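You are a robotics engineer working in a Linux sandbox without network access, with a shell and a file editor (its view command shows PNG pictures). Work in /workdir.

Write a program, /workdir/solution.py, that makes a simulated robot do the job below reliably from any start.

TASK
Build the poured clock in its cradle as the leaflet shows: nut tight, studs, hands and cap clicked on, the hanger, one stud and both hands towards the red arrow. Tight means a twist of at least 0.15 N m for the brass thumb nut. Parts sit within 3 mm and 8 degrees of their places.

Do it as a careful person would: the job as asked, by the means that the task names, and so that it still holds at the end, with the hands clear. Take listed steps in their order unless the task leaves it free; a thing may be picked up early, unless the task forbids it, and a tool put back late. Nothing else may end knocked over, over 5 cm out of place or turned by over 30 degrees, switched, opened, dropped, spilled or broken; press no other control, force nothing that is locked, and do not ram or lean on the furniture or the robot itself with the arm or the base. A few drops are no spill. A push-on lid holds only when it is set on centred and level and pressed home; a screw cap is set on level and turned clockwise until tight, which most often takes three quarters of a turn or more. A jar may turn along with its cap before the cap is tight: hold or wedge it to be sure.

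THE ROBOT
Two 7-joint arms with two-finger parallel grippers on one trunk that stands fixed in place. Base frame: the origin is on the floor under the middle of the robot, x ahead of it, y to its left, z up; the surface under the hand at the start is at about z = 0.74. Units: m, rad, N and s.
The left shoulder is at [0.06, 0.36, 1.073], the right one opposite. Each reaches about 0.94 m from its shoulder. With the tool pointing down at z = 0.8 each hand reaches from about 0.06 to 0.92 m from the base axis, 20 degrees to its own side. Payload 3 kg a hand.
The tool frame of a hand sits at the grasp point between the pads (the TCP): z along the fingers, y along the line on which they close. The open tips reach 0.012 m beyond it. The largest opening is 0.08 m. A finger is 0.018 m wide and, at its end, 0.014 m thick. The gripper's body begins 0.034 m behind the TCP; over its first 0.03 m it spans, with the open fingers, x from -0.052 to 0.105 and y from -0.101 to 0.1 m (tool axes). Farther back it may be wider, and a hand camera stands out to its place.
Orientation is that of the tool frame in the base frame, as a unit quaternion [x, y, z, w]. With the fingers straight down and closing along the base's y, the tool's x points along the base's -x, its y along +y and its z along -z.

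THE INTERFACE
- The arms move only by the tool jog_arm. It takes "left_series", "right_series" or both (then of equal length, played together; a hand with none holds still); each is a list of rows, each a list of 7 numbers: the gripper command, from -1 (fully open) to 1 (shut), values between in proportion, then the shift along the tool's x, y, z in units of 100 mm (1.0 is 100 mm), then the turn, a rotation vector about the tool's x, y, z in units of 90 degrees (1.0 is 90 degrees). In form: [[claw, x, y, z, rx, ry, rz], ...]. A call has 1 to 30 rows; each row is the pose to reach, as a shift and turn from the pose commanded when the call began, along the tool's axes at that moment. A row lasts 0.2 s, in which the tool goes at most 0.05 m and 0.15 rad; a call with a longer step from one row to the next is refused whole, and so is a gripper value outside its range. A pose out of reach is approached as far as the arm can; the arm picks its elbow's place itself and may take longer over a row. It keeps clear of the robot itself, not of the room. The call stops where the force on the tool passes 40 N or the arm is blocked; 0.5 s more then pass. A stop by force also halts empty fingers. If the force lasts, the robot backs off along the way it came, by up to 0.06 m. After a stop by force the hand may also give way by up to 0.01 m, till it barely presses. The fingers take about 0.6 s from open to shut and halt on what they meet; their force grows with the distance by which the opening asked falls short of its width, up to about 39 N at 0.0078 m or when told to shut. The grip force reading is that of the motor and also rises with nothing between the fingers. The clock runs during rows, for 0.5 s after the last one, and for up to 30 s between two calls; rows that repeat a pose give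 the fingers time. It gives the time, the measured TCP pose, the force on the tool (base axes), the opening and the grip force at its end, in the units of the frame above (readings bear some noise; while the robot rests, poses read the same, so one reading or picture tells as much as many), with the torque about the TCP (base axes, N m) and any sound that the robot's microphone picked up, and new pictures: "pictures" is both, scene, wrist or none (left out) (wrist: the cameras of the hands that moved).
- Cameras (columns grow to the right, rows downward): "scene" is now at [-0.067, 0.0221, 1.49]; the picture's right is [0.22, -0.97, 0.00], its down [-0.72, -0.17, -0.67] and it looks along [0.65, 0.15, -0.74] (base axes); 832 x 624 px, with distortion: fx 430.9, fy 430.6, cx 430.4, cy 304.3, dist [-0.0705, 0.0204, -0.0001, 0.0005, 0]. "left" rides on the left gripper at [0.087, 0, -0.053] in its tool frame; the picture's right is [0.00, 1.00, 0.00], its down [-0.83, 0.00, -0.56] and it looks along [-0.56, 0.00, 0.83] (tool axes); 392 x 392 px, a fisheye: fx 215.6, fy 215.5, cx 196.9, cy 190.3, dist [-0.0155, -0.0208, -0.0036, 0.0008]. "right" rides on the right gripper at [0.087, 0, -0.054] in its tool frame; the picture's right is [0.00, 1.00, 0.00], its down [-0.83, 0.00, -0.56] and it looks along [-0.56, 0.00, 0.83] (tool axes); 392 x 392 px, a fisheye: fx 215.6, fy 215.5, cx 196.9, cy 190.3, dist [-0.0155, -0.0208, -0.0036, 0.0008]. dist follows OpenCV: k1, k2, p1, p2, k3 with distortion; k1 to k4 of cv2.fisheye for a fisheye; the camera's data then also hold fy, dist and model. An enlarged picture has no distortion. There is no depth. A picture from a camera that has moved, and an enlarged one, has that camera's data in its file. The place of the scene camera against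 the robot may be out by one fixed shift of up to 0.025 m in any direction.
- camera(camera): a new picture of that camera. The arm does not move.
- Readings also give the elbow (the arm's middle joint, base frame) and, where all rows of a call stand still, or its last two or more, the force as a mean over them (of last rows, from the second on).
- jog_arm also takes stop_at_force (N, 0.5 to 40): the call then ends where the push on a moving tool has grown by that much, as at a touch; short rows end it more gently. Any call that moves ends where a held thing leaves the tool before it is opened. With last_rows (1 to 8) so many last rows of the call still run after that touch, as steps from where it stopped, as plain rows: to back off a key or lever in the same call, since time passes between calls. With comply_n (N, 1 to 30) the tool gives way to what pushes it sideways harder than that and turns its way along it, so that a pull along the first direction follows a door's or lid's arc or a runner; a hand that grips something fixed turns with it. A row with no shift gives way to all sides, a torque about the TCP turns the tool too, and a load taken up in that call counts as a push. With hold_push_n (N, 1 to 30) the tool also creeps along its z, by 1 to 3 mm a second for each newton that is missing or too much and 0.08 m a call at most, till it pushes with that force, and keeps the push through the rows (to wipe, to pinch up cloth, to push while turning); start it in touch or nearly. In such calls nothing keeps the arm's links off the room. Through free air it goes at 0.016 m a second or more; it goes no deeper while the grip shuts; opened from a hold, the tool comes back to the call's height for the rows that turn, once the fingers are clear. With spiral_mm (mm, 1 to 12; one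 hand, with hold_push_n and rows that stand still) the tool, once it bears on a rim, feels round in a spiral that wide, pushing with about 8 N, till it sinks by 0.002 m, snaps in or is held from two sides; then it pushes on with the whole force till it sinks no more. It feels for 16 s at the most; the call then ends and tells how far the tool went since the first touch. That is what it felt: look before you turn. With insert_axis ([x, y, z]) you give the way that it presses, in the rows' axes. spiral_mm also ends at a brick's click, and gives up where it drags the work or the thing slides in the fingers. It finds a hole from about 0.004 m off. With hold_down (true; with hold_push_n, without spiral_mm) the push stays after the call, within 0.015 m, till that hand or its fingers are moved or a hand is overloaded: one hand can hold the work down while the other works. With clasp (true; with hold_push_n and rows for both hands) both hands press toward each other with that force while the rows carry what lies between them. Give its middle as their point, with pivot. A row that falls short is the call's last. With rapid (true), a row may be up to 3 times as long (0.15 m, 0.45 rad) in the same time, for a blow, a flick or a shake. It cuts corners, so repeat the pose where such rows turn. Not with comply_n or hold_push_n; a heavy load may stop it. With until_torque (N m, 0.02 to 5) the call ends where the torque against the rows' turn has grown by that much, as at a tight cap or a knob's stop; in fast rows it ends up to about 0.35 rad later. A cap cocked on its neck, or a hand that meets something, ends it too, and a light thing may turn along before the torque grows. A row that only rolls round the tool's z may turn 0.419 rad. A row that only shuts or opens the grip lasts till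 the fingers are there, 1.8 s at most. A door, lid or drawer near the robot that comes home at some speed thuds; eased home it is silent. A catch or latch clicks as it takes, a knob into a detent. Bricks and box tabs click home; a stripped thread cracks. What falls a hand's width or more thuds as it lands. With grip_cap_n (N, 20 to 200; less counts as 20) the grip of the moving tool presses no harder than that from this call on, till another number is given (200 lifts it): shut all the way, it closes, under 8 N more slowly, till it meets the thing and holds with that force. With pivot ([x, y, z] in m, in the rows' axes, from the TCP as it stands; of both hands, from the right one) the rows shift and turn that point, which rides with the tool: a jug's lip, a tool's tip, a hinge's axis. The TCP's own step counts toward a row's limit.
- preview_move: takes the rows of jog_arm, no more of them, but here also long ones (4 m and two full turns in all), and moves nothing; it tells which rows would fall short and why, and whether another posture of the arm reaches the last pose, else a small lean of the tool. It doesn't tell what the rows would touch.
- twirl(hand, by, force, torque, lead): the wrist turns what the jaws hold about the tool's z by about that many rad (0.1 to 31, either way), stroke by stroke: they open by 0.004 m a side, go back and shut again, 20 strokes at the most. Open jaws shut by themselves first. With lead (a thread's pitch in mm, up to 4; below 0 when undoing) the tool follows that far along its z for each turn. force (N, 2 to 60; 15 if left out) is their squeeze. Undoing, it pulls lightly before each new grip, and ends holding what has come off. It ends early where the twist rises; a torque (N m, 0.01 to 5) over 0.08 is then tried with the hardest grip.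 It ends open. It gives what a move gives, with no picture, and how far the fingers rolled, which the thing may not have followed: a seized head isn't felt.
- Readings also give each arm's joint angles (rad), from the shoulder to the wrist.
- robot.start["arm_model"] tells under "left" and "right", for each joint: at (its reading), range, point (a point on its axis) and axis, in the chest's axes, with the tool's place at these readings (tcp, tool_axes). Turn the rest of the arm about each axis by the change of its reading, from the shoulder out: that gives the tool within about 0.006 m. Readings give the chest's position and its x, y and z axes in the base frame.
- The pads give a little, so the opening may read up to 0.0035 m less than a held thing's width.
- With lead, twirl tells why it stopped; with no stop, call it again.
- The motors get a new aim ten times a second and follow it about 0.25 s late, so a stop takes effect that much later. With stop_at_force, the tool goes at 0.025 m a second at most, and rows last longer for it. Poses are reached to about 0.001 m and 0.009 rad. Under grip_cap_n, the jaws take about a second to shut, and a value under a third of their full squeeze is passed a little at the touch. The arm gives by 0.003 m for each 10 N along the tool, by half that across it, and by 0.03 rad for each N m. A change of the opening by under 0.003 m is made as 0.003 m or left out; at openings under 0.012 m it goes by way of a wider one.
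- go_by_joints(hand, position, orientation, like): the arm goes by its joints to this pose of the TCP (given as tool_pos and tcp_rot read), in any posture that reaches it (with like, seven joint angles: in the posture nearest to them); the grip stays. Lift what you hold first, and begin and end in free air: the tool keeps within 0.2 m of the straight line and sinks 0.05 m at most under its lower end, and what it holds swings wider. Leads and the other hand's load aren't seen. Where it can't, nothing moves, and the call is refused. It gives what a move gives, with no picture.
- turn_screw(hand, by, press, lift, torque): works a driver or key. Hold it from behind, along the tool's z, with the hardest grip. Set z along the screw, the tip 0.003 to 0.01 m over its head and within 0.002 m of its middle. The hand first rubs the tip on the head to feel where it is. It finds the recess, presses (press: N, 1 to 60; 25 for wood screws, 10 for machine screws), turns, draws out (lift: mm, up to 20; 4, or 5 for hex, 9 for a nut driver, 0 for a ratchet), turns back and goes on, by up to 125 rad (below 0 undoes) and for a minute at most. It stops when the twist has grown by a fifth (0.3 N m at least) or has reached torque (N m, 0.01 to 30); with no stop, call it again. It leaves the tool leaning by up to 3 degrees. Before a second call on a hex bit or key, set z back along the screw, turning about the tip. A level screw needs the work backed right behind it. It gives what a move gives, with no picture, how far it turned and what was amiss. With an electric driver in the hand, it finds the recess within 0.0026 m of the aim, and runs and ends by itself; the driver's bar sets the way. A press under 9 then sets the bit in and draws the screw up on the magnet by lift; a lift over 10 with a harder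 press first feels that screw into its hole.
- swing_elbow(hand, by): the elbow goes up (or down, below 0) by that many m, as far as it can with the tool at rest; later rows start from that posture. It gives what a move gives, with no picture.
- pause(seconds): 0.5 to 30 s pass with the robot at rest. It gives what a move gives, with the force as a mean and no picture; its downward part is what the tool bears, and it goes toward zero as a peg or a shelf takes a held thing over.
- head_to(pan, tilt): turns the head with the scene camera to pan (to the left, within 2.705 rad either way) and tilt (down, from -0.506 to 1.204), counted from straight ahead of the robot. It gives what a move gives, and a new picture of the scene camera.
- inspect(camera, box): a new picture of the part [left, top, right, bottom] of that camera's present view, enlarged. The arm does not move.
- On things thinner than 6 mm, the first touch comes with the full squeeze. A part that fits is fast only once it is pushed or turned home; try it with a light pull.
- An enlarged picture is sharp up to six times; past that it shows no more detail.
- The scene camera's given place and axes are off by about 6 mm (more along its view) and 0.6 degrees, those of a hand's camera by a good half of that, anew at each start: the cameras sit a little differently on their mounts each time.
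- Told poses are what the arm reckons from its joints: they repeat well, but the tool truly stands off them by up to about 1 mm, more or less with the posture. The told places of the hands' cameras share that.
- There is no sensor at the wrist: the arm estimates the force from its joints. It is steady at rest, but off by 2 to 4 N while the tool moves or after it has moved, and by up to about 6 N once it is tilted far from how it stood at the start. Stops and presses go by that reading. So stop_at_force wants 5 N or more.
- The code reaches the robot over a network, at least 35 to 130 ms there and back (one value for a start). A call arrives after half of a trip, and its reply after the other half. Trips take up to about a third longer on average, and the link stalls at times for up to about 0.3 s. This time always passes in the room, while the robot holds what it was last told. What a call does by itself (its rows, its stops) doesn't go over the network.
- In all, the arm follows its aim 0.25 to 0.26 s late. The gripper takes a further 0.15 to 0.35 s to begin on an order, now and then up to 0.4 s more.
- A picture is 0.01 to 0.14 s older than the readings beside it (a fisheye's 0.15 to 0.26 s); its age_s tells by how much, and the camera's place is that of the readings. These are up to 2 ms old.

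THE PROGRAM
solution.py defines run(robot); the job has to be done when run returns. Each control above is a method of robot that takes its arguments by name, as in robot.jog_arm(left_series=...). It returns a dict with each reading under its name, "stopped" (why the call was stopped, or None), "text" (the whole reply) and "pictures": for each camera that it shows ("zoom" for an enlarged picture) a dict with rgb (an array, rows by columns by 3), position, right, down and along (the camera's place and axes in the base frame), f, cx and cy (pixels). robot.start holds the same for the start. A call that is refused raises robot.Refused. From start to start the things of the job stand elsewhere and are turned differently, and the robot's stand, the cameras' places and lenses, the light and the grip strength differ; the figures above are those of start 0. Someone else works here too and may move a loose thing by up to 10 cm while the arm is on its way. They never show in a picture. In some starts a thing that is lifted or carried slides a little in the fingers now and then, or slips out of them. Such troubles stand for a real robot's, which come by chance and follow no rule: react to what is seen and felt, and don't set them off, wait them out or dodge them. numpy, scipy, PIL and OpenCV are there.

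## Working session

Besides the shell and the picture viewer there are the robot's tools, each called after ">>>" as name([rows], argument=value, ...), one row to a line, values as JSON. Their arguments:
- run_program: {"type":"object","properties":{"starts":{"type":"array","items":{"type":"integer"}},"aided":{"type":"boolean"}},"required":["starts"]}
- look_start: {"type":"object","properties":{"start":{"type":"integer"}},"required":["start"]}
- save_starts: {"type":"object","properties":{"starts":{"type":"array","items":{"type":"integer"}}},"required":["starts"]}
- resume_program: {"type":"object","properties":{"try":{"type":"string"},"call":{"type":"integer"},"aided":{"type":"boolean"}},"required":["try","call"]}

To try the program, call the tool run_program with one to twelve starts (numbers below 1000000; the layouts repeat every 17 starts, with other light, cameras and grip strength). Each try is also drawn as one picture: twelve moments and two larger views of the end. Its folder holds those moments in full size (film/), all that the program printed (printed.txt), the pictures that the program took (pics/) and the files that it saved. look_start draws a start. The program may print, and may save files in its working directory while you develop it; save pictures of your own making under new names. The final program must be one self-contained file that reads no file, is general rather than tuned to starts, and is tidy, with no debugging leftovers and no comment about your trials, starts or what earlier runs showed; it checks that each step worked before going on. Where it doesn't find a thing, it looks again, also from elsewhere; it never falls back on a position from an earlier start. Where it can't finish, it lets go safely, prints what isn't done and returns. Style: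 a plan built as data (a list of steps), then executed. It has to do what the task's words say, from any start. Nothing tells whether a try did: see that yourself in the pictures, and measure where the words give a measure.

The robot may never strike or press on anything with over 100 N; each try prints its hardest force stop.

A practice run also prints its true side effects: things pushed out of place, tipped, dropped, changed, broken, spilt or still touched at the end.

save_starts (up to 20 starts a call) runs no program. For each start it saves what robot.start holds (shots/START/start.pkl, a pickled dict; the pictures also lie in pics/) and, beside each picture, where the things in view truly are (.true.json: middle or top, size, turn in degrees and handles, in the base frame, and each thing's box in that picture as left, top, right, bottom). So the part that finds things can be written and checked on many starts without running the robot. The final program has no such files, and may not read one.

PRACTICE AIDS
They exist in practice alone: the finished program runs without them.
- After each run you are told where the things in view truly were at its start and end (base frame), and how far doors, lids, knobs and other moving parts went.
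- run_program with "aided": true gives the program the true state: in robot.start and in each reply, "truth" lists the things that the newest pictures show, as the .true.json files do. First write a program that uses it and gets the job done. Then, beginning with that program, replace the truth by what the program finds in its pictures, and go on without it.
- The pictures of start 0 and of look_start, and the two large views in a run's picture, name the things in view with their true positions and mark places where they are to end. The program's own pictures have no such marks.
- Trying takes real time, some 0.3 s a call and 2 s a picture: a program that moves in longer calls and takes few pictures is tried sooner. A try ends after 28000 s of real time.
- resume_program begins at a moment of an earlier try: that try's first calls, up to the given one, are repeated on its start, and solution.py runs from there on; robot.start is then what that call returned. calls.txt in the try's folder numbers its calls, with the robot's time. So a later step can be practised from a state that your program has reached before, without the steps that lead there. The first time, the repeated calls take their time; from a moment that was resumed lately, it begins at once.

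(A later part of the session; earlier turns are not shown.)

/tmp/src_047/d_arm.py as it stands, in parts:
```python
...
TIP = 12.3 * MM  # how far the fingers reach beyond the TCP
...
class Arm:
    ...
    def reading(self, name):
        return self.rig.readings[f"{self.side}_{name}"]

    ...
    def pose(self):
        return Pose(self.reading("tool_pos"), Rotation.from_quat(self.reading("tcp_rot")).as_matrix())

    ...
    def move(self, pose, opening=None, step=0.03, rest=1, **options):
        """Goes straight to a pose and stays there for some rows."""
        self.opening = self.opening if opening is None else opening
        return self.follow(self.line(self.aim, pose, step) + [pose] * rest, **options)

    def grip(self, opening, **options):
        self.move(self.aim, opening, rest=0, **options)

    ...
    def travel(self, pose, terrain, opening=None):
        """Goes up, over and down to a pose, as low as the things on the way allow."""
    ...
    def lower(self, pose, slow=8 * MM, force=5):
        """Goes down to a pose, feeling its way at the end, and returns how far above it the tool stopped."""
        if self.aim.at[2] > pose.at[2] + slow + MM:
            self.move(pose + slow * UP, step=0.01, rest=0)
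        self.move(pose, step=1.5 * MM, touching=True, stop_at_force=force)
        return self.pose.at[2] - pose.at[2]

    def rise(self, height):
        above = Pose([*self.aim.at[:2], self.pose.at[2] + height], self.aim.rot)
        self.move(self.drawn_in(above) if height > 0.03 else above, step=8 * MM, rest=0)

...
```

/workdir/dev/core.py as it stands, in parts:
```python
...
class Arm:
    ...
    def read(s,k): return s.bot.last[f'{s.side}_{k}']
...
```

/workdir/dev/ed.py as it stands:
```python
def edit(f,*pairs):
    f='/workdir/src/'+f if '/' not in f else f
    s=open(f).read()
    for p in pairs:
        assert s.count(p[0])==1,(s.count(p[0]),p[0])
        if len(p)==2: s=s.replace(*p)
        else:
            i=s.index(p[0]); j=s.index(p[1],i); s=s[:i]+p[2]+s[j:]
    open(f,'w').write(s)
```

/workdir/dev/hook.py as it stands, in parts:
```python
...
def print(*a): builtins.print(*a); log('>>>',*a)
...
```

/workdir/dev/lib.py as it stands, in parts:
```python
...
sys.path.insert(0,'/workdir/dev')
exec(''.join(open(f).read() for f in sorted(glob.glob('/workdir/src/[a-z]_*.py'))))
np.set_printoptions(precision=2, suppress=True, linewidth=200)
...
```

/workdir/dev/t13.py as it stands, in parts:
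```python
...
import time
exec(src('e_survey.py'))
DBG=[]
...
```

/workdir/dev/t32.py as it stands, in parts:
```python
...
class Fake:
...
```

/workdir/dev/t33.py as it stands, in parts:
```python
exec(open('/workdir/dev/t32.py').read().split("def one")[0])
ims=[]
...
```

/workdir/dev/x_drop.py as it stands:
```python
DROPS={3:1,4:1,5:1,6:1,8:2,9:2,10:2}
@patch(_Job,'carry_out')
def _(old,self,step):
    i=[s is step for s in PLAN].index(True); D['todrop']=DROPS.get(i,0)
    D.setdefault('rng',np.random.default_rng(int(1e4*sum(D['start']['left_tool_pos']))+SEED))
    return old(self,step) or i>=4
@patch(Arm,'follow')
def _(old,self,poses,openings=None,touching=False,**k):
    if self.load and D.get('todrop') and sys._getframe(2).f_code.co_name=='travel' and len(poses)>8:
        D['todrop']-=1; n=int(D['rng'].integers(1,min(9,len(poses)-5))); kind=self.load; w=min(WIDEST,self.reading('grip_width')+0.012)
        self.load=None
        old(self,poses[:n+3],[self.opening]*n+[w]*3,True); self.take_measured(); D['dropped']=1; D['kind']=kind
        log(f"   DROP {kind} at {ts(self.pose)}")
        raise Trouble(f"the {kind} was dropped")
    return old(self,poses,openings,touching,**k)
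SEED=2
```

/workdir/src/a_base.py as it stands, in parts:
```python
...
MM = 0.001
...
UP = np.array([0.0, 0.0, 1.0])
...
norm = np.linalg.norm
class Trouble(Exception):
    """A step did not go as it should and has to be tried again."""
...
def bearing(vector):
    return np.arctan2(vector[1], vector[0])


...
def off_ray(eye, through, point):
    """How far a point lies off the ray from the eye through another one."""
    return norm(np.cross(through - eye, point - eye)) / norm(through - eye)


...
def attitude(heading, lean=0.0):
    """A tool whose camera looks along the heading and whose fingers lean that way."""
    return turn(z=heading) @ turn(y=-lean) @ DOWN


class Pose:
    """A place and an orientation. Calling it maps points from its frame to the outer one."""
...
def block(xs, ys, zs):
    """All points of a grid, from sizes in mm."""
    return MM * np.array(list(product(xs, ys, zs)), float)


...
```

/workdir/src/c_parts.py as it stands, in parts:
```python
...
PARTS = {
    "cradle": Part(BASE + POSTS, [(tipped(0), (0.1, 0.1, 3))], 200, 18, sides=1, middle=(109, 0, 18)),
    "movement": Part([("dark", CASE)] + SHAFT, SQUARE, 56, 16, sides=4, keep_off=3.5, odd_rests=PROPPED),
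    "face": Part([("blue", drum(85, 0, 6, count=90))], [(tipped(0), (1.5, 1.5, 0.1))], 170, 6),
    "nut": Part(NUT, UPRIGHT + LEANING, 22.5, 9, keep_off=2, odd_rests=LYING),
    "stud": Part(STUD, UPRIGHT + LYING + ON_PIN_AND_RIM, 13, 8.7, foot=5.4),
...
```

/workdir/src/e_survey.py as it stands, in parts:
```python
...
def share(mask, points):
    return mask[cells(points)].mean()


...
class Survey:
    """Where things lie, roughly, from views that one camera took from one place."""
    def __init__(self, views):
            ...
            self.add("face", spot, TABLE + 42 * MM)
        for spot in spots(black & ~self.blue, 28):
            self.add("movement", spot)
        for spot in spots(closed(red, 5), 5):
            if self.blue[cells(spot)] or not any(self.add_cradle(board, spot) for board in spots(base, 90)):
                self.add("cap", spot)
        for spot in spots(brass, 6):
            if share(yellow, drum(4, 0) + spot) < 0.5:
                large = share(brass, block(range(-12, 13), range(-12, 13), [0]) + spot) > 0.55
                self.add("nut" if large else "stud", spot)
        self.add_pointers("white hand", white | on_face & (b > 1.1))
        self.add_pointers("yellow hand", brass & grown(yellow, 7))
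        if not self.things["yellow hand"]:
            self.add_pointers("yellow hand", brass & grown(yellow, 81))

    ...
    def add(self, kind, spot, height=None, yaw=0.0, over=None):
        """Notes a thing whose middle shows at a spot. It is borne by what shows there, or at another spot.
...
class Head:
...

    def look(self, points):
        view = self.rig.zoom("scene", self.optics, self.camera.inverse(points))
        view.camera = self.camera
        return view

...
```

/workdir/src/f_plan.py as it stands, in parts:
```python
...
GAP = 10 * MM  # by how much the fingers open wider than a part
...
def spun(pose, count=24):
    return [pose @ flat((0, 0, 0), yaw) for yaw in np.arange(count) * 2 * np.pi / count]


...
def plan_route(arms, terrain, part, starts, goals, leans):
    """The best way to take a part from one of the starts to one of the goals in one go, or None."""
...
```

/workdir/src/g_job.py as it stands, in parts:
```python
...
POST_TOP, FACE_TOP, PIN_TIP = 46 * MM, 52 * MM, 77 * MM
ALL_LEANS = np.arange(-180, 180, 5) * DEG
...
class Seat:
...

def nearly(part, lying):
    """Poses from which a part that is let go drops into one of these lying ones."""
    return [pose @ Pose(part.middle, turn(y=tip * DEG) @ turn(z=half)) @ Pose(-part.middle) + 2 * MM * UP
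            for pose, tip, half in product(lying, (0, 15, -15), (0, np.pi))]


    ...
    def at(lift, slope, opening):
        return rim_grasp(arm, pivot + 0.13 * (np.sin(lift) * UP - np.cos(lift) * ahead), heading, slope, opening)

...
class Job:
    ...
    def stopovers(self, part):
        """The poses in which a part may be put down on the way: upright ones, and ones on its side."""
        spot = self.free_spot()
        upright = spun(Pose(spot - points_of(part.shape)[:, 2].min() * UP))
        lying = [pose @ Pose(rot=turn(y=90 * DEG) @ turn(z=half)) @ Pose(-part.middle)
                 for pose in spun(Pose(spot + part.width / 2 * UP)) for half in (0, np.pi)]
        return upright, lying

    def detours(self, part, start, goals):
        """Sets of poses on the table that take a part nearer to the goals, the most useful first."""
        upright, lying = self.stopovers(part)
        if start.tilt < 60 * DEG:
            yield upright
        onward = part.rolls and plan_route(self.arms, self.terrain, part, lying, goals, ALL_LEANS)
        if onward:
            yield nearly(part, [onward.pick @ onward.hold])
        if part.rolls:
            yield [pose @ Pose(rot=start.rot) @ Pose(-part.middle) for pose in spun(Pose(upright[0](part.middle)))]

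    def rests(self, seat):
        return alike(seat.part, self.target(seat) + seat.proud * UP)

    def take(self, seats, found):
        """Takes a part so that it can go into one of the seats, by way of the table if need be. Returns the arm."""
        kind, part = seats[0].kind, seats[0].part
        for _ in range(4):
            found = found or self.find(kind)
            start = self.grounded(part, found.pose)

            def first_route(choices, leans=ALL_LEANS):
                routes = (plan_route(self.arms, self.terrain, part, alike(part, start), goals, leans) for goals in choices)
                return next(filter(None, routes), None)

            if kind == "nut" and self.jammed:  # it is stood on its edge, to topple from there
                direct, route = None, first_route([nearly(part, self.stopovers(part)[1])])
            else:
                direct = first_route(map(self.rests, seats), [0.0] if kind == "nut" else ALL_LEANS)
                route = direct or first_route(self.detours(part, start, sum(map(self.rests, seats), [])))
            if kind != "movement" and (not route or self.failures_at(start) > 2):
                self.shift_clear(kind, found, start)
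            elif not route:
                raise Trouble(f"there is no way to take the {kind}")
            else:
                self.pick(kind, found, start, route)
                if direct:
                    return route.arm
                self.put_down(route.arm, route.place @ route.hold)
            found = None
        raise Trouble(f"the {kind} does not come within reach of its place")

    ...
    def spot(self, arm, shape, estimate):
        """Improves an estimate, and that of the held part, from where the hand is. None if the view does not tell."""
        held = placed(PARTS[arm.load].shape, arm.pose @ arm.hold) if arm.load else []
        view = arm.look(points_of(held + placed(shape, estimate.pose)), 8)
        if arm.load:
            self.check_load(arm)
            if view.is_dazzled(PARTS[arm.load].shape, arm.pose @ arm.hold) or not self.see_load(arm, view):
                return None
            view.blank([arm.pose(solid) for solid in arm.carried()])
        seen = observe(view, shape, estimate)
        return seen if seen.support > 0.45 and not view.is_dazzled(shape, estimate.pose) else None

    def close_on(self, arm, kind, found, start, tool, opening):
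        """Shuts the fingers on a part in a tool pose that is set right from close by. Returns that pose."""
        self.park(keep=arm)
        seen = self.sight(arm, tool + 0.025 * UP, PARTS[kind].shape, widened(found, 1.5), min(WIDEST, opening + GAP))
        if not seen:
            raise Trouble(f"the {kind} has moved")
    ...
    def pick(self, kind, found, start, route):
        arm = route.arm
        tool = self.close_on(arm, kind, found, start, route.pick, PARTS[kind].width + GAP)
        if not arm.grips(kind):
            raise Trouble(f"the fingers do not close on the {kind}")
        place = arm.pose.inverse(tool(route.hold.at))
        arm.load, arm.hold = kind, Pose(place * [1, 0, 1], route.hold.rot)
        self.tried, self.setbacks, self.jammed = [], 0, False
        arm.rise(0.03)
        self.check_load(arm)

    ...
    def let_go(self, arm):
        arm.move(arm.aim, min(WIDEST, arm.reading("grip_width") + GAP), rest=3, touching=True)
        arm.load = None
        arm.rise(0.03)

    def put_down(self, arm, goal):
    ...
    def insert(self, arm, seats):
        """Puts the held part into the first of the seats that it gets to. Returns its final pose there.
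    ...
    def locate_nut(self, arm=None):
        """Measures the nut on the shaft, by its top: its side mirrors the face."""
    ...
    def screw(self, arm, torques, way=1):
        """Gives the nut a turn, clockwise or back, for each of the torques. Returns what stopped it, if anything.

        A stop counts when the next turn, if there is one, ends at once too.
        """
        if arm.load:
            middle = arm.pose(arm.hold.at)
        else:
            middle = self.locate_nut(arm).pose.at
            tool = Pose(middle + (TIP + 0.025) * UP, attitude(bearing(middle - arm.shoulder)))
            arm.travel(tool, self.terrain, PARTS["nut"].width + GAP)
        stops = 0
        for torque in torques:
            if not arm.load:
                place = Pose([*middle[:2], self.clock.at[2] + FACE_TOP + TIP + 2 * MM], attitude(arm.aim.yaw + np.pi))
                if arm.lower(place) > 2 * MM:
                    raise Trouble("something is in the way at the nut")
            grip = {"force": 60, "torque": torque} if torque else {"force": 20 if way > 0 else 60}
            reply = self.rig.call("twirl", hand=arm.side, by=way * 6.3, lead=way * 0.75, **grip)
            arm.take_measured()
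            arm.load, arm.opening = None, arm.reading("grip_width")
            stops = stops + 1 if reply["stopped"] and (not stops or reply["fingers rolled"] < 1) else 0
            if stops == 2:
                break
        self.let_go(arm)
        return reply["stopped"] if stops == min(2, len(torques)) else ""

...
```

```bash
cd /workdir; W=170 dev/lg 052_start138 3 3 | awk '/does not take/{n++} n>=1' | grep -v "survey fac\|lower<screw\|lower<close" | head -75 | sed 's/ || \(nut[^ ]* [^ ]* [^ ]*\) .*/ || \1/' | cut -c1-175
```

```text
>>> nut tight, a stud hole to the arrow: the nut does not take the thread this way up
 obs16 locate_nut<look_into s0.81 [707.4 73.2 739.8] y-15.5 t0.0 d[-1,0.2 -2.4] || cradle[724, 70, 763]y-15t0 face[709, 73, 789]y-17t0
 route 2.1s right cost 4.60 mid [8,0,11] pick [706.5 73,809.8] hd 15 ln -40 rl 0 place [469.1 9.1 757.7] hd 45 ln 35 rl 0
 obs18 spot<sight s0.76 [707.5 73.2 791.2] y-15.5 t0.0 d[0.1 0.1 0.6] || face[709, 73, 789]y-17t0 nut[708, 73, 796]y-4t180
 obs19 spot<sight s0.74 [707.5 73.3 791.4] y-15.5 t0.0 d[0,0.1 0.2] || face[709, 73, 789]y-17t0 nut[708, 73, 796]y-4t180
 obs20 see_load<put_down s0.63 [11.2 0.3 14.4] y180.0 t139.1 d[0.1 0.3 0,]
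190 809s lower<put_down r [469.3 9.3 765.4] hd 45 ln 34 rl 0 F[0,-2,0] w21.1 
191 811s lower<put_down r [470.1 8.9 757.7] hd 45 ln 34 rl 0 F[-1,-2,0] w21.1 
 obs21 fitted<identify s0.26 [460.9 7.9 748.8] y-58.0 t14.0 d[-4.4 2.8 8.8] || nut[460, 5, 752]y44t90
 obs23 fitted<identify s0.93 [462.4 7.7 752.1] y-123.3 t89.7 d[1.5 2.6 7.6] || nut[460, 5, 752]y44t90
 route 0.0s none
 obs25 spot<sight s0.59 [463.5 7.9 751.7] y-105.4 t89.9 d[1.2 0.2 0.5] || nut[460, 5, 752]y44t90
 obs26 spot<sight s0.74 [463.2 7.8 751.4] y-128.3 t89.8 d[0.3 0.1 0.3] || nut[460, 5, 752]y44t90
 !! stopped in row 9 (left hand): the held thing left the tool; the commanded pose is now the measured one
>>> nut tight, a stud hole to the arrow: the nut has slipped out of the fingers
 obs27 locate_nut<look_into s0.10 [708.9 81.6 742.8] y-15.5 t0.0 d[0.5 8.2 0.7] || cradle[724, 70, 763]y-15t0 face[709, 73, 789]y-17t0
 obs29 fitted<identify s0.13 [705,65.3 792.3] y105.8 t31.5 d[-3.5 -8.1 -5,] || face[709, 73, 789]y-17t0 movement[717, 71, 794]y-15t0
 obs31 fitted<identify s0.21 [710.3 68.2 803.3] y-107.6 t90.0 d[6.2 -6.4 1.4] || movement[717, 71, 794]y-15t0 face[709, 73, 789]y-17t0
 obs33 fitted<identify s0.37 [446.4 -16.6 749.5] y77.3 t54.9 d[-7.8 -1.5 9.5] || nut[450, -15, 752]y45t90
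 obs35 fitted<identify s0.89 [451.7 -11.5 751.9] y-133.4 t89.5 d[2,3.5 7.4] || nut[450, -15, 752]y45t90
 route 0.0s none
 obs37 spot<sight s0.75 [452,-11.8 751.6] y-135.3 t89.4 d[0.3 0.3 0.3] || nut[450, -15, 752]y45t90
 obs38 spot<sight s0.70 [452.3 -11.4 752,] y-135.6 t89.4 d[0.4 0.4 0.4] || nut[450, -15, 752]y45t90
256 956s lower<set_aside l [460,0.3 801.3] hd -45 ln 0 rl -30 F[1,0,0] w8.9 
257 962s lower<set_aside l [460.7 0.6 760.6] hd -45 ln 0 rl -30 F[0,0,2] w8.9 TOUCH
 obs39 fitted<identify s0.33 [658.5 -183.9 753,] y-124.5 t36.9 d[-3.9 8.7 4,] || yellow[675, -188, 759]y4t0 white[689, -247, 759]y4t0
 obs41 fitted<identify s0.25 [671.5 -182.8 749.2] y94.6 t90.4 d[13.6 9.8 -4.3] || yellow[675, -188, 759]y4t0 white[689, -247, 759]y4t0
>>> nut tight, a stud hole to the arrow: the nut is not where it was seen
 obs43 locate_nut<look_into s0.09 [709.5 66.8 740.1] y-15.5 t0.0 d[1,-6.6 -2.1] || cradle[724, 70, 763]y-15t0 face[709, 73, 789]y-17t0
 obs45 fitted<identify s0.16 [715.7 65.5 787.7] y41.1 t42.7 d[7.3 -7.9 -9.6] || movement[717, 71, 794]y-15t0 face[709, 73, 789]y-17t0
 obs47 fitted<identify s0.24 [711.5 65.7 795.1] y23.6 t90.0 d[7.4 -8.9 -6.8] || movement[717, 71, 794]y-15t0 face[709, 73, 789]y-17t0
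 obs49 fitted<identify s0.38 [657.1 -186.6 742,] y0.0 t0.1 d[-6.3 6,-7,] || yellow[675, -188, 759]y4t0 white[689, -247, 759]y4t0
 obs51 fitted<identify s0.27 [648.3 -187.3 759.5] y0.6 t89.8 d[-10.7 5.3 6,] || yellow[675, -188, 759]y4t0 white[689, -247, 759]y4t0
>>> nut tight, a stud hole to the arrow: the nut is not where it was seen
 obs53 locate_nut<look_into s0.11 [700.4 72.5 743.9] y-15.5 t0.0 d[-8,0.9 1.7] || cradle[724, 70, 763]y-15t0 face[709, 73, 789]y-17t0
 obs55 fitted<identify s0.13 [716.1 83.8 796.2] y-15.5 t0.0 d[7.7 10.3 -1.1] || movement[717, 71, 794]y-15t0 face[709, 73, 789]y-17t0
 obs57 fitted<identify s0.20 [702.9 81.3 794.3] y-99.7 t90.0 d[-1.2 6.7 -7.5] || face[709, 73, 789]y-17t0 movement[717, 71, 794]y-15t0
 obs59 fitted<identify s0.25 [455.3 -3.6 742.5] y-63.8 t21.0 d[-4,4.5 2.5] || nut[455, -8, 751]y51t90
 obs61 fitted<identify s0.81 [457.9 -5.5 751.3] y43.1 t90.2 d[3.2 2.5 6.8] || nut[455, -8, 751]y51t90
 route 0.0s none
 obs63 spot<sight s0.88 [457.7 -4.7 750.3] y14.8 t90.0 d[0.3 0.8 -1,] || nut[455, -8, 751]y51t90
 obs64 spot<sight s0.71 [457.5 -4.4 750.6] y-10.7 t90.0 d[0.2 0.2 0.3] || nut[455, -8, 751]y51t90
332 1113s lower<set_aside r [460.2 0.2 801.2] hd 45 ln 0 rl -30 F[0,-1,-2] w21.5 
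333 1119s lower<set_aside r [460.3 0,763,] hd 45 ln 0 rl -30 F[-1,-2,0] w21.5 stopped in row 28 (right hand): the force on the tool change 
 obs65 fitted<identify s0.26 [473.3 -13.7 746.7] y177.5 t33.0 d[-3,1.3 6.7] || nut[472, -13, 751]y42t90
 obs67 fitted<identify s0.80 [474.7 -11.2 751.3] y-120.2 t89.8 d[2.9 3.8 6.8] || nut[472, -13, 751]y42t90
 route 0.0s none
 obs69 spot<sight s0.72 [474.3 -10.3 751.7] y-116.9 t89.9 d[0.5 1,0.4] || nut[472, -13, 751]y42t90
 obs70 spot<sight s0.81 [475.2 -9.8 751.2] y-106.3 t89.8 d[0.9 0.4 0.5] || nut[472, -13, 751]y42t90
361 1184s lower<set_aside l [459.7 0.2 801.4] hd -45 ln 0 rl -30 F[1,0,2] w8.9 
362 1191s lower<set_aside l [460.5 0.2 760.5] hd -45 ln 0 rl -30 F[1,0,1] w8.9 TOUCH
 obs71 fitted<identify s0.24 [458.3 -4.2 743.5] y-120.4 t33.7 d[-2,5.8 3.5] || nut[455, -9, 751]y43t90
 obs73 fitted<identify s0.78 [458.4 -7.1 751.1] y-53.7 t90.0 d[2.6 2.9 6.6] || nut[455, -9, 751]y43t90
 route 0.0s none
 obs75 spot<sight s0.70 [457.6 -6.4 751.5] y-90.3 t89.9 d[0.8 0.8 0.3] || nut[455, -9, 751]y43t90
 obs76 spot<sight s0.79 [458.4 -6,751,] y-102.1 t89.8 d[0.8 0.3 0.4] || nut[455, -9, 751]y43t90
389 1254s lower<set_aside l [460.3 0.2 801.1] hd -45 ln 0 rl -30 F[2,-2,1] w8.9 
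390 1261s lower<set_aside l [460.1 0.2 760.4] hd -45 ln 0 rl -30 F[1,0,2] w8.9 TOUCH
 obs77 fitted<identify s0.24 [452.5 -6.7 742.2] y0.6 t32.7 d[-4.8 5.4 2.2] || nut[453, -10, 752]y36t90
 obs79 fitted<identify s0.79 [456.3 -8.6 751.7] y-99.5 t89.9 d[3.6 3.4 7.2] || nut[453, -10, 752]y36t90
 route 0.0s none
 obs81 spot<sight s0.89 [456.6 -7.7 750.8] y-87.6 t89.9 d[0.3 0.9 0.9] || nut[453, -10, 752]y36t90
 obs82 spot<sight s0.81 [456.4 -7.6 751,] y-104.1 t89.9 d[0.2 0.1 0.2] || nut[453, -10, 752]y36t90
414 1314s lower<set_aside r [460.2 0.6 763.1] hd 45 ln 0 rl -30 F[-2,-3,0] w21.1 stopped in row 28 (right hand): the force on the tool change 
>>> nut tight, a stud hole to the arrow: the nut does not come within reach of its place
 obs83 locate_nut<look_into s0.10 [708.7 81.4 742.8] y-15.5 t0.0 d[0.2 8,0.6] || cradle[724, 70, 763]y-15t0 face[709, 73, 789]y-17t0
 obs85 fitted<identify s0.12 [702.6 66.1 797.9] y45.8 t30.4 d[-5.9 -7.3 0.6] || face[709, 73, 789]y-17t0 movement[717, 71, 794]y-15t0
 obs87 fitted<identify s0.21 [710.5 68.3 803.3] y-97.4 t90.0 d[6.4 -6.3 1.4] || movement[717, 71, 794]y-15t0 face[709, 73, 789]y-17t0
 obs89 fitted<identify s0.36 [468.7 -12.4 749.3] y82.4 t58.2 d[-7.7 0.3 9.3] || nut[472, -11, 751]y-138t90
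 obs91 fitted<identify s0.94 [474,-7.8 751.4] y-134.2 t89.7 d[2.2 4.3 6.9] || nut[472, -11, 751]y-138t90
 route 0.0s none
 obs93 spot<sight s0.54 [475.1 -7.9 751.2] y-135.2 t89.8 d[1,0.1 0.2] || nut[472, -11, 751]y-138t90
 obs94 spot<sight s0.81 [475,-8.1 750.6] y-128.4 t89.7 d[0,0.3 0.6] || nut[472, -11, 751]y-138t90
458 1408s lower<set_aside l [460.1 0.1 801.8] hd -45 ln 0 rl -30 F[0,0,1] w8.9 
459 1414s lower<set_aside l [460.1 0.6 760.2] hd -45 ln 0 rl -30 F[0,-1,1] w8.9 TOUCH
```

```bash
cd /workdir; grep "survey fac" runs/052_start138/log.txt | cut -c1-120 | sed -n '3,14p'; grep -n "rise(" src/*.py | grep -o "rise([^)]*)" | sort | uniq -c; cat > /tmp/v.py <<'EOF'
exec(open('/workdir/dev/t32.py').read().split("def one")[0])
import re
src=''.join(open(f).read() for f in sorted(glob.glob('/workdir/src/[a-z]_*.py'))).replace('''                self.add("nut" if large''','''                SZ.append((spot,share(brass, block(range(-12, 13), range(-12, 13), [0]) + spot)))\n                self.add("nut" if large''')
exec(src)
def one(f):
    global SZ; SZ=[]
    v=Fake(f); S=Survey([v]); out=[]
    for t in v.T:
        if 'stud' in t['name'] or 'nut' in t['name']:
            c=np.array(t['centre'])
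            m=[(off_ray(S.eye,s,c),z) for s,z in SZ]
            if m and min(m)[0]<0.01 and c[2]<0.78: out.append((t['name'][-4:]+('/edge' if 'nut' in t['name'] and 60<t['tilt']<120 else ''),min(m)[1]))
    return out
with Pool(8) as p: R=sum(p.map(one,sorted(glob.glob('/workdir/runs/05[12]*/obs/survey*.jpg'))[::2]),[])
for k in set(r[0] for r in R): print(k,np.percentile([r[1] for r in R if r[0]==k],[0,5,50,95,100]))
EOF
python3 /tmp/v.py
```

```text
   survey fac:[715 74] nut:[465 5] stu:[811 -148],[795 -278],[738 -201],[870 -355],[699 72] yel:[654 -190] whi:[663 -250
   survey fac:[716 73] nut:[454 -16] stu:[812 -149],[796 -280],[738 -202],[872 -358],[699 71] yel:[654 -192] whi:[664 -2
   survey fac:[716 73] nut:[454 -15] stu:[812 -149],[796 -280],[739 -202],[872 -358],[700 72] yel:[654 -191] whi:[664 -2
   survey fac:[715 73] stu:[455 -8],[812 -149],[796 -280],[872 -358],[738 -202],[699 72] yel:[654 -191] whi:[664 -252] c
   survey fac:[716 73] stu:[455 -8],[812 -149],[796 -280],[738 -202],[872 -358],[699 72] yel:[654 -191] whi:[664 -252] c
   survey fac:[715 73] stu:[455 -8],[812 -149],[796 -280],[738 -202],[872 -358],[699 72] yel:[654 -191] whi:[664 -252] c
   survey fac:[715 73] stu:[455 -8],[812 -150],[796 -280],[738 -202],[872 -358],[699 72] yel:[654 -191] whi:[664 -252] c
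   survey fac:[716 73] nut:[459 -8] stu:[812 -149],[796 -280],[738 -202],[872 -358],[699 72] yel:[654 -191] whi:[664 -25
   survey fac:[716 73] nut:[476 -15] stu:[813 -149],[797 -280],[739 -203],[873 -358],[700 71] yel:[655 -192] whi:[665 -2
   survey fac:[716 73] nut:[460 -10] stu:[813 -149],[797 -280],[873 -358],[739 -202],[700 71] yel:[655 -191] whi:[664 -2
   survey fac:[716 73] nut:[457 -12] stu:[813 -149],[797 -280],[739 -202],[873 -358],[699 71] yel:[655 -192] whi:[664 -2
   survey fac:[716 73] nut:[476 -12] stu:[813 -149],[797 -280],[860 -352],[739 -202],[699 71] yel:[655 -191] whi:[664 -2
      6 rise(0.03)
      1 rise(4 * MM)
      1 rise(5 * MM)
      1 rise(self, height)
 nut [0.64 0.66 0.75 0.8  0.86]
 nut/edge [0.55 0.55 0.6  0.64 0.65]
stud [0.22 0.28 0.34 0.4  0.46]
```

```bash
cd /workdir; cat > /tmp/e1.py <<'EOF'
import sys; sys.path.insert(0,'/workdir/dev')
from ed import edit
edit('e_survey.py',("[0]) + spot) > 0.55","[0]) + spot) > 0.5"))
edit('d_arm.py',('''    def rise(self, height):''','''    def look(''','''    def rise(self, height, way=UP):
        self.move(Pose([*self.aim.at[:2], self.pose.at[2]], self.aim.rot) + height * way, step=8 * MM, rest=0)

'''))
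edit('g_job.py',
('''        onward = part.rolls and plan_route(''','''    def rests(self, seat):''','''        if not part.rolls:
            yield nearly(part, upright)
            return
        onward = plan_route(self.arms, self.terrain, part, lying, goals, ALL_LEANS)
        if onward:
            yield nearly(part, [onward.pick @ onward.hold])
        yield [pose @ Pose(rot=start.rot) @ Pose(-part.middle) for pose in spun(Pose(upright[0](part.middle)))]

'''),
('''def nearly(part, lying):
    """Poses from which a part that is let go drops into one of these lying ones."""''','''def nearly(part, rests):
    """Poses from which a part that is let go drops into one of these."""'''),
("product(lying, (0, 15, -15), (0, np.pi))","product(rests, (0, 15, -15), (0, np.pi))"),
('''            if kind == "nut" and self.jammed:''','''            else:
                direct =''','''            if kind == "nut" and self.jammed:  # on edge, the side that faces the robot is next taken for its top
                on_edge = [pose for pose in self.stopovers(part)[1] if pose.rot[0, 2] > 0.8]
                direct, route = None, first_route([nearly(part, on_edge)])
'''),
("        self.tried, self.setbacks, self.jammed = [], 0, False\n","        self.tried, self.setbacks, self.jammed, self.begun = [], 0, False, None\n"),
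('''        arm.load = None
        arm.rise(0.03)
''','''        arm.load, across = None, arm.aim.rot[:, 1]
        along_pads = UP - across[2] * across
        arm.rise(0.03, along_pads / norm(along_pads))
'''))
EOF
python3 /tmp/e1.py; dev/mk 3 7 051_start138 3
```

```text
=== step 3 at call 74 real 166s: nut tight, a stud hole to the arrow
```

>>> resume_program(try="051_start138", call=108, aided=true)

```text
start 138: the program ran to its end; ended at 1894 s after 440 calls; force stops 1, the hardest at 40 N; side effects: none; picture: runs/053_start138/film.png
truly, at the start (base frame, m): clock cradle middle [0.724, 0.07, 0.763], turned -105.0 degrees; black clock movement middle [0.605, 0.279, 0.773], turned 65.0 degrees; poured clock face middle [0.76, 0.345, 0.782], turned -85.0 degrees; brass thumb nut middle [0.632, -0.375, 0.75], turned -14.0 degrees; brass hour stud middle [0.741, -0.201, 0.756], turned 4.0 degrees; brass hour stud middle [0.803, -0.28, 0.756], turned -124.0 degrees; brass hour stud middle [0.815, -0.148, 0.756], turned -149.0 degrees; short yellow hand middle [0.675, -0.188, 0.759], turned -86.0 degrees; long white hand middle [0.689, -0.248, 0.759], turned -86.0 degrees; red centre cap middle [0.806, -0.34, 0.753], turned -164.0 degrees; clock face board middle [0.71, 0.341, 0.759], turned -85.0 degrees; clock hand board middle [0.718, -0.25, 0.749], turned -86.0 degrees; clock leaflet middle [0.993, 0.05, 0.873], turned -90.0 degrees
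truly, at the end (base frame, m): clock cradle middle [0.722, 0.07, 0.763], turned -105.0 degrees; black clock movement middle [0.716, 0.071, 0.794], turned -105.0 degrees; poured clock face middle [0.707, 0.074, 0.789], turned -106.0 degrees; brass thumb nut middle [0.707, 0.073, 0.796], turned -127.0 degrees; brass hour stud middle [0.741, -0.201, 0.756], turned 4.0 degrees; brass hour stud middle [0.803, -0.28, 0.756], turned -124.0 degrees; brass hour stud middle [0.815, -0.148, 0.756], turned -149.0 degrees; brass hour stud middle [0.874, -0.356, 0.747], turned -89.0 degrees; short yellow hand middle [0.675, -0.188, 0.759], turned -86.0 degrees; long white hand middle [0.689, -0.247, 0.759], turned -86.0 degrees; red centre cap middle [0.806, -0.34, 0.753], turned -164.0 degrees
nut tight, a stud hole to the arrow: the nut does not take the thread this way up
nut tight, a stud hole to the arrow: the nut has slipped out of the fingers
nut tight, a stud hole to the arrow: something is in the way at the nut
nut tight, a stud hole to the arrow: the nut does not take the thread this way up
The clock is built.
```

```bash
cd /workdir; W=190 dev/lg 053_start138 3 3 | awk '/does not take/{n++} n>=1' | grep -v "survey fac\|lower<screw\|screw<fit\|spot<sight\|read_skew\|align_face\|skew" | head -60 | sed 's/ || \(nut[^ ]* [^ ]* [^ ]*\) .*/ || \1/' | cut -c1-190; grep -n "force on the tool\|40 N" runs/053_start138/log.txt | grep -v "changed" | cut -c1-200
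```

```text
>>> nut tight, a stud hole to the arrow: the nut does not take the thread this way up
 obs16 locate_nut<look_into s0.84 [706.8 73.8 740.3] y-15.5 t0.0 d[-1.1 0.7 -1.4] || cradle[723, 70, 763]y-15t0 face[707, 75, 789]y-17t0
 route 0.7s left cost 4.59 mid [8,0,11] pick [705.9 74,810.3] hd -15 ln -40 rl 0 place [471.1 -6.4 757.7] hd -30 ln 35 rl 0
182 786s lower<close_on l [706.5 74.2 817.5] hd -16 ln -40 rl 0 F[1,-2,0] w32.6 
183 788s lower<close_on l [707,73.8 809.3] hd -15 ln -40 rl 0 F[2,0,-1] w32.6 
 obs20 see_load<put_down s0.74 [10.9 0.3 13.7] y-180.0 t140.9 d[0,0.3 0.4]
188 796s lower<put_down l [471.2 -6.5 765.1] hd -30 ln 36 rl 0 F[-2,2,0] w21.5 
189 798s lower<put_down l [470.9 -6.6 757.1] hd -30 ln 36 rl 0 F[-2,1,-1] w21.5 
 obs21 fitted<identify s0.29 [470.6 2.8 741.6] y-122.8 t21.1 d[0.2 0.8 1.6] || nut[466, 3, 751]y-31t90
 obs23 fitted<identify s0.77 [468.6 0,751.1] y157.1 t89.9 d[2.7 -2,6.6] || nut[466, 3, 751]y-31t90
 route 0.0s none
 route 1.0s left cost 4.58 mid [-8,0,10.3] pick [454.8 8.3 757.2] hd -31 ln -25 rl 0 place [461.9 -1.9 759.2] hd -45 ln 50 rl 0
208 840s lower<close_on l [455.8 8.7 764.7] hd -31 ln -25 rl 0 F[2,0,0] w31.8 
209 842s lower<close_on l [455.4 8.3 757.3] hd -31 ln -25 rl 0 F[0,0,0] w31.8 
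 obs27 see_load<put_down s0.71 [-12.3 0.2 12.4] y-180.0 t115.0 d[0,0.2 0.1]
214 850s lower<put_down l [461.8 -2.7 767.4] hd -45 ln 50 rl 0 F[-2,0,2] w21.5 
215 852s lower<put_down l [462.1 -2.2 759.9] hd -45 ln 50 rl 0 F[-1,2,2] w21.5 
 obs28 fitted<identify s0.89 [460.3 -2.2 740.4] y0.0 t0.2 d[0,-1.2 0.4] || nut[461, -1, 744]y-30t0
 route 0.0s left cost 0.93 mid [0,0,10.3] pick [460.3 -2.2 754.8] hd -45 ln 0 rl 0 place [707.9 73.1 811.6] hd 0 ln 0 rl 0
238 907s lower<close_on l [460.2 0.8 761.8] hd -45 ln 0 rl 0 F[1,0,-1] w32.6 
239 909s lower<close_on l [460.4 -1,754.4] hd -45 ln 0 rl 0 F[-2,0,0] w32.6 
 !! stopped in row 5 (left hand): the held thing left the tool; the commanded pose is now the measured one
>>> nut tight, a stud hole to the arrow: the nut has slipped out of the fingers
 obs32 fitted<identify s0.27 [487.6 -6.1 748.8] y76.4 t52.9 d[-6.9 0.9 8.8] || nut[489, -5, 752]y35t90
 obs34 fitted<identify s0.94 [492,-2.3 751.8] y-142.5 t89.7 d[2,4.7 7.3] || nut[489, -5, 752]y35t90
 route 0.0s none
 route 1.1s right cost 4.57 mid [-8,0,10.3] pick [478.8 -11.4 757.2] hd 35 ln -25 rl 0 place [461.9 1.9 759.2] hd 45 ln 50 rl 0
260 953s lower<close_on r [479.6 -11.6 764.8] hd 35 ln -25 rl 0 F[0,0,-1] w32.9 
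261 955s lower<close_on r [479.5 -11.5 757,] hd 35 ln -25 rl 0 F[0,-1,-1] w32.9 
 obs38 see_load<put_down s0.63 [-11.7 0.2 12.8] y180.0 t115.0 d[0,0.2 0.4]
266 962s lower<put_down r [462.6 1.9 766.5] hd 45 ln 50 rl 0 F[-1,-2,1] w21.5 
267 964s lower<put_down r [463,2.2 759.8] hd 45 ln 50 rl 0 F[-1,-2,1] w21.5 
 obs39 fitted<identify s0.78 [460.1 0.5 740,] y0.0 t0.1 d[0.2 0.5 0,] || nut[461, 0, 744]y115t180
 route 0.1s left cost 0.93 mid [0,0,10.3] pick [460.1 0.5 754.8] hd -45 ln 0 rl 0 place [707.9 73.1 811.6] hd 0 ln 0 rl 0
289 1017s lower<close_on l [461.5 0.7 762.6] hd -45 ln 0 rl 0 F[0,0,1] w31.8 
290 1019s lower<close_on l [460.8 0.4 754.3] hd -45 ln 0 rl 0 F[0,-1,-1] w31.8 
 obs43 see_load<spot s0.90 [0.1 0.3 16.6] y-180.0 t179.6 d[0.1 0.3 2,]
 obs45 see_load<spot s0.84 [0,0.3 18.8] y-180.0 t179.2 d[0.1 0,2.3]
297 1031s insert<seat_part l [707,73.6 837.9] hd -30 ln 1 rl 0 F[2,-1,0] w21.1 
298 1035s lower<insert l [707.1 73.6 813.6] hd -30 ln 1 rl 0 F[1,0,0] w21.1 
>>> nut tight, a stud hole to the arrow: something is in the way at the nut
 obs47 locate_nut<look_into s0.82 [706.9 73.3 740.8] y-15.5 t0.0 d[-1,0.1 0.8] || cradle[723, 70, 763]y-15t0 face[707, 73, 789]y-3t0
 obs49 locate_nut<screw s0.82 [706.7 73.4 740.5] y-15.5 t0.0 d[-1.2 0.2 -1.1] || cradle[723, 70, 763]y-15t0 face[707, 73, 789]y-3t0
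 obs55 locate_nut<screw s0.76 [707.4 73.7 740.5] y-15.5 t0.0 d[0.6 1.2 -2.1] || cradle[723, 70, 763]y-15t0 face[708, 73, 789]y-16t0
 obs57 locate_nut<screw s0.81 [706.4 75.2 740.6] y-15.5 t0.0 d[0.3 2.7 -2.1] || cradle[723, 70, 763]y-15t0 face[707, 74, 789]y-16t0
>>> nut tight, a stud hole to the arrow: the nut does not take the thread this way up
 obs59 locate_nut<look_into s0.85 [706,74.2 740.4] y-15.5 t0.0 d[0.7 1.7 -2.3] || cradle[723, 70, 763]y-15t0 face[707, 74, 789]y-16t0
 route 0.6s right cost 4.65 mid [8,0,11] pick [705.8 73.3 810.5] hd 75 ln -40 rl 0 place [471.1 6.4 757.7] hd 30 ln 35 rl 0
403 1508s lower<close_on r [706.8 74.3 818.1] hd 75 ln -40 rl 0 F[0,0,1] w32.6 
404 1510s lower<close_on r [706.6 74.1 809.7] hd 75 ln -40 rl 0 F[0,-1,0] w32.6 
 obs63 see_load<put_down s0.71 [11.4 0.3 13.8] y180.0 t140.9 d[0.1 0.3 0.6]
409 1520s lower<put_down r [471.7 6.3 764.9] hd 30 ln 36 rl 0 F[0,-1,1] w21.5 
410 1522s lower<put_down r [471.2 5.7 756,] hd 30 ln 36 rl 0 F[0,-2,3] w21.5 
 obs64 fitted<identify s0.27 [460.5 0.6 747.4] y3.0 t33.7 d[-6.9 0.6 7.4] || nut[463, 1, 752]y31t90
 obs66 fitted<identify s0.78 [466.5 1.5 752,] y-114.3 t89.9 d[3.7 1.5 7.5] || nut[463, 1, 752]y31t90
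 route 0.0s none
 route 0.9s right cost 4.58 mid [-8,0,10.3] pick [452.7 -6.7 757.2] hd 31 ln -25 rl 0 place [461.9 1.9 759.2] hd 45 ln 50 rl 0
430 1562s lower<close_on r [452.9 -5.5 764.8] hd 31 ln -25 rl 0 F[-2,-1,-1] w31.8 
431 1564s lower<close_on r [452.6 -5.3 757.3] hd 31 ln -25 rl 0 F[-1,-1,0] w31.8 
 obs70 see_load<put_down s0.52 [-12,0.3 13.3] y180.0 t115.0 d[0,0.3 0.6]
229:299 1051s screw<fit_nut l [707.6  72.8 813.9] hd -61 ln 1 rl -1 F[-0.  0.  2.] w4.1 the force on the tool passed its limit at 40 N (the readings  rolled 3.665 M[0.21, -0.08, 0.2]
```

```bash
cd /workdir; cat > /tmp/e1.py <<'EOF'
import sys; sys.path.insert(0,'/workdir/dev')
from ed import edit
edit('g_job.py',
('''        if arm.load:
            middle = arm.pose(arm.hold.at)
''','''            grip = {"force": 60''','''        if arm.load:
            middle, arm.load = arm.pose(arm.hold.at), None
            arm.grip(PARTS["nut"].width + GAP)
        else:
            middle = self.locate_nut(arm).pose.at
            tool = Pose(middle + (TIP + 0.025) * UP, attitude(bearing(middle - arm.shoulder)))
            arm.travel(tool, self.terrain, PARTS["nut"].width + GAP)
        stops = 0
        for torque in torques:
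            place = Pose([*middle[:2], self.clock.at[2] + FACE_TOP + TIP + 2 * MM], attitude(arm.aim.yaw + np.pi))
            if arm.lower(place) > 2 * MM:
                raise Trouble("something is in the way at the nut")
'''),
('''            arm.load, arm.opening = None, arm.reading("grip_width")
''','''            arm.opening = arm.reading("grip_width")
'''))
edit('/workdir/dev/x_drop.py',("self.reading('grip_width')+0.012)","self.reading('grip_width')+(0.04 if kind=='face' else 0.012))"))
EOF
python3 /tmp/e1.py; sed -i "s/^SEED=.*/SEED=3/; s/^DROPS=.*/DROPS={1:2,2:1}/" dev/x_drop.py; EXTRA=dev/x_drop.py dev/mk 2 5
```

```text
(no output)
```

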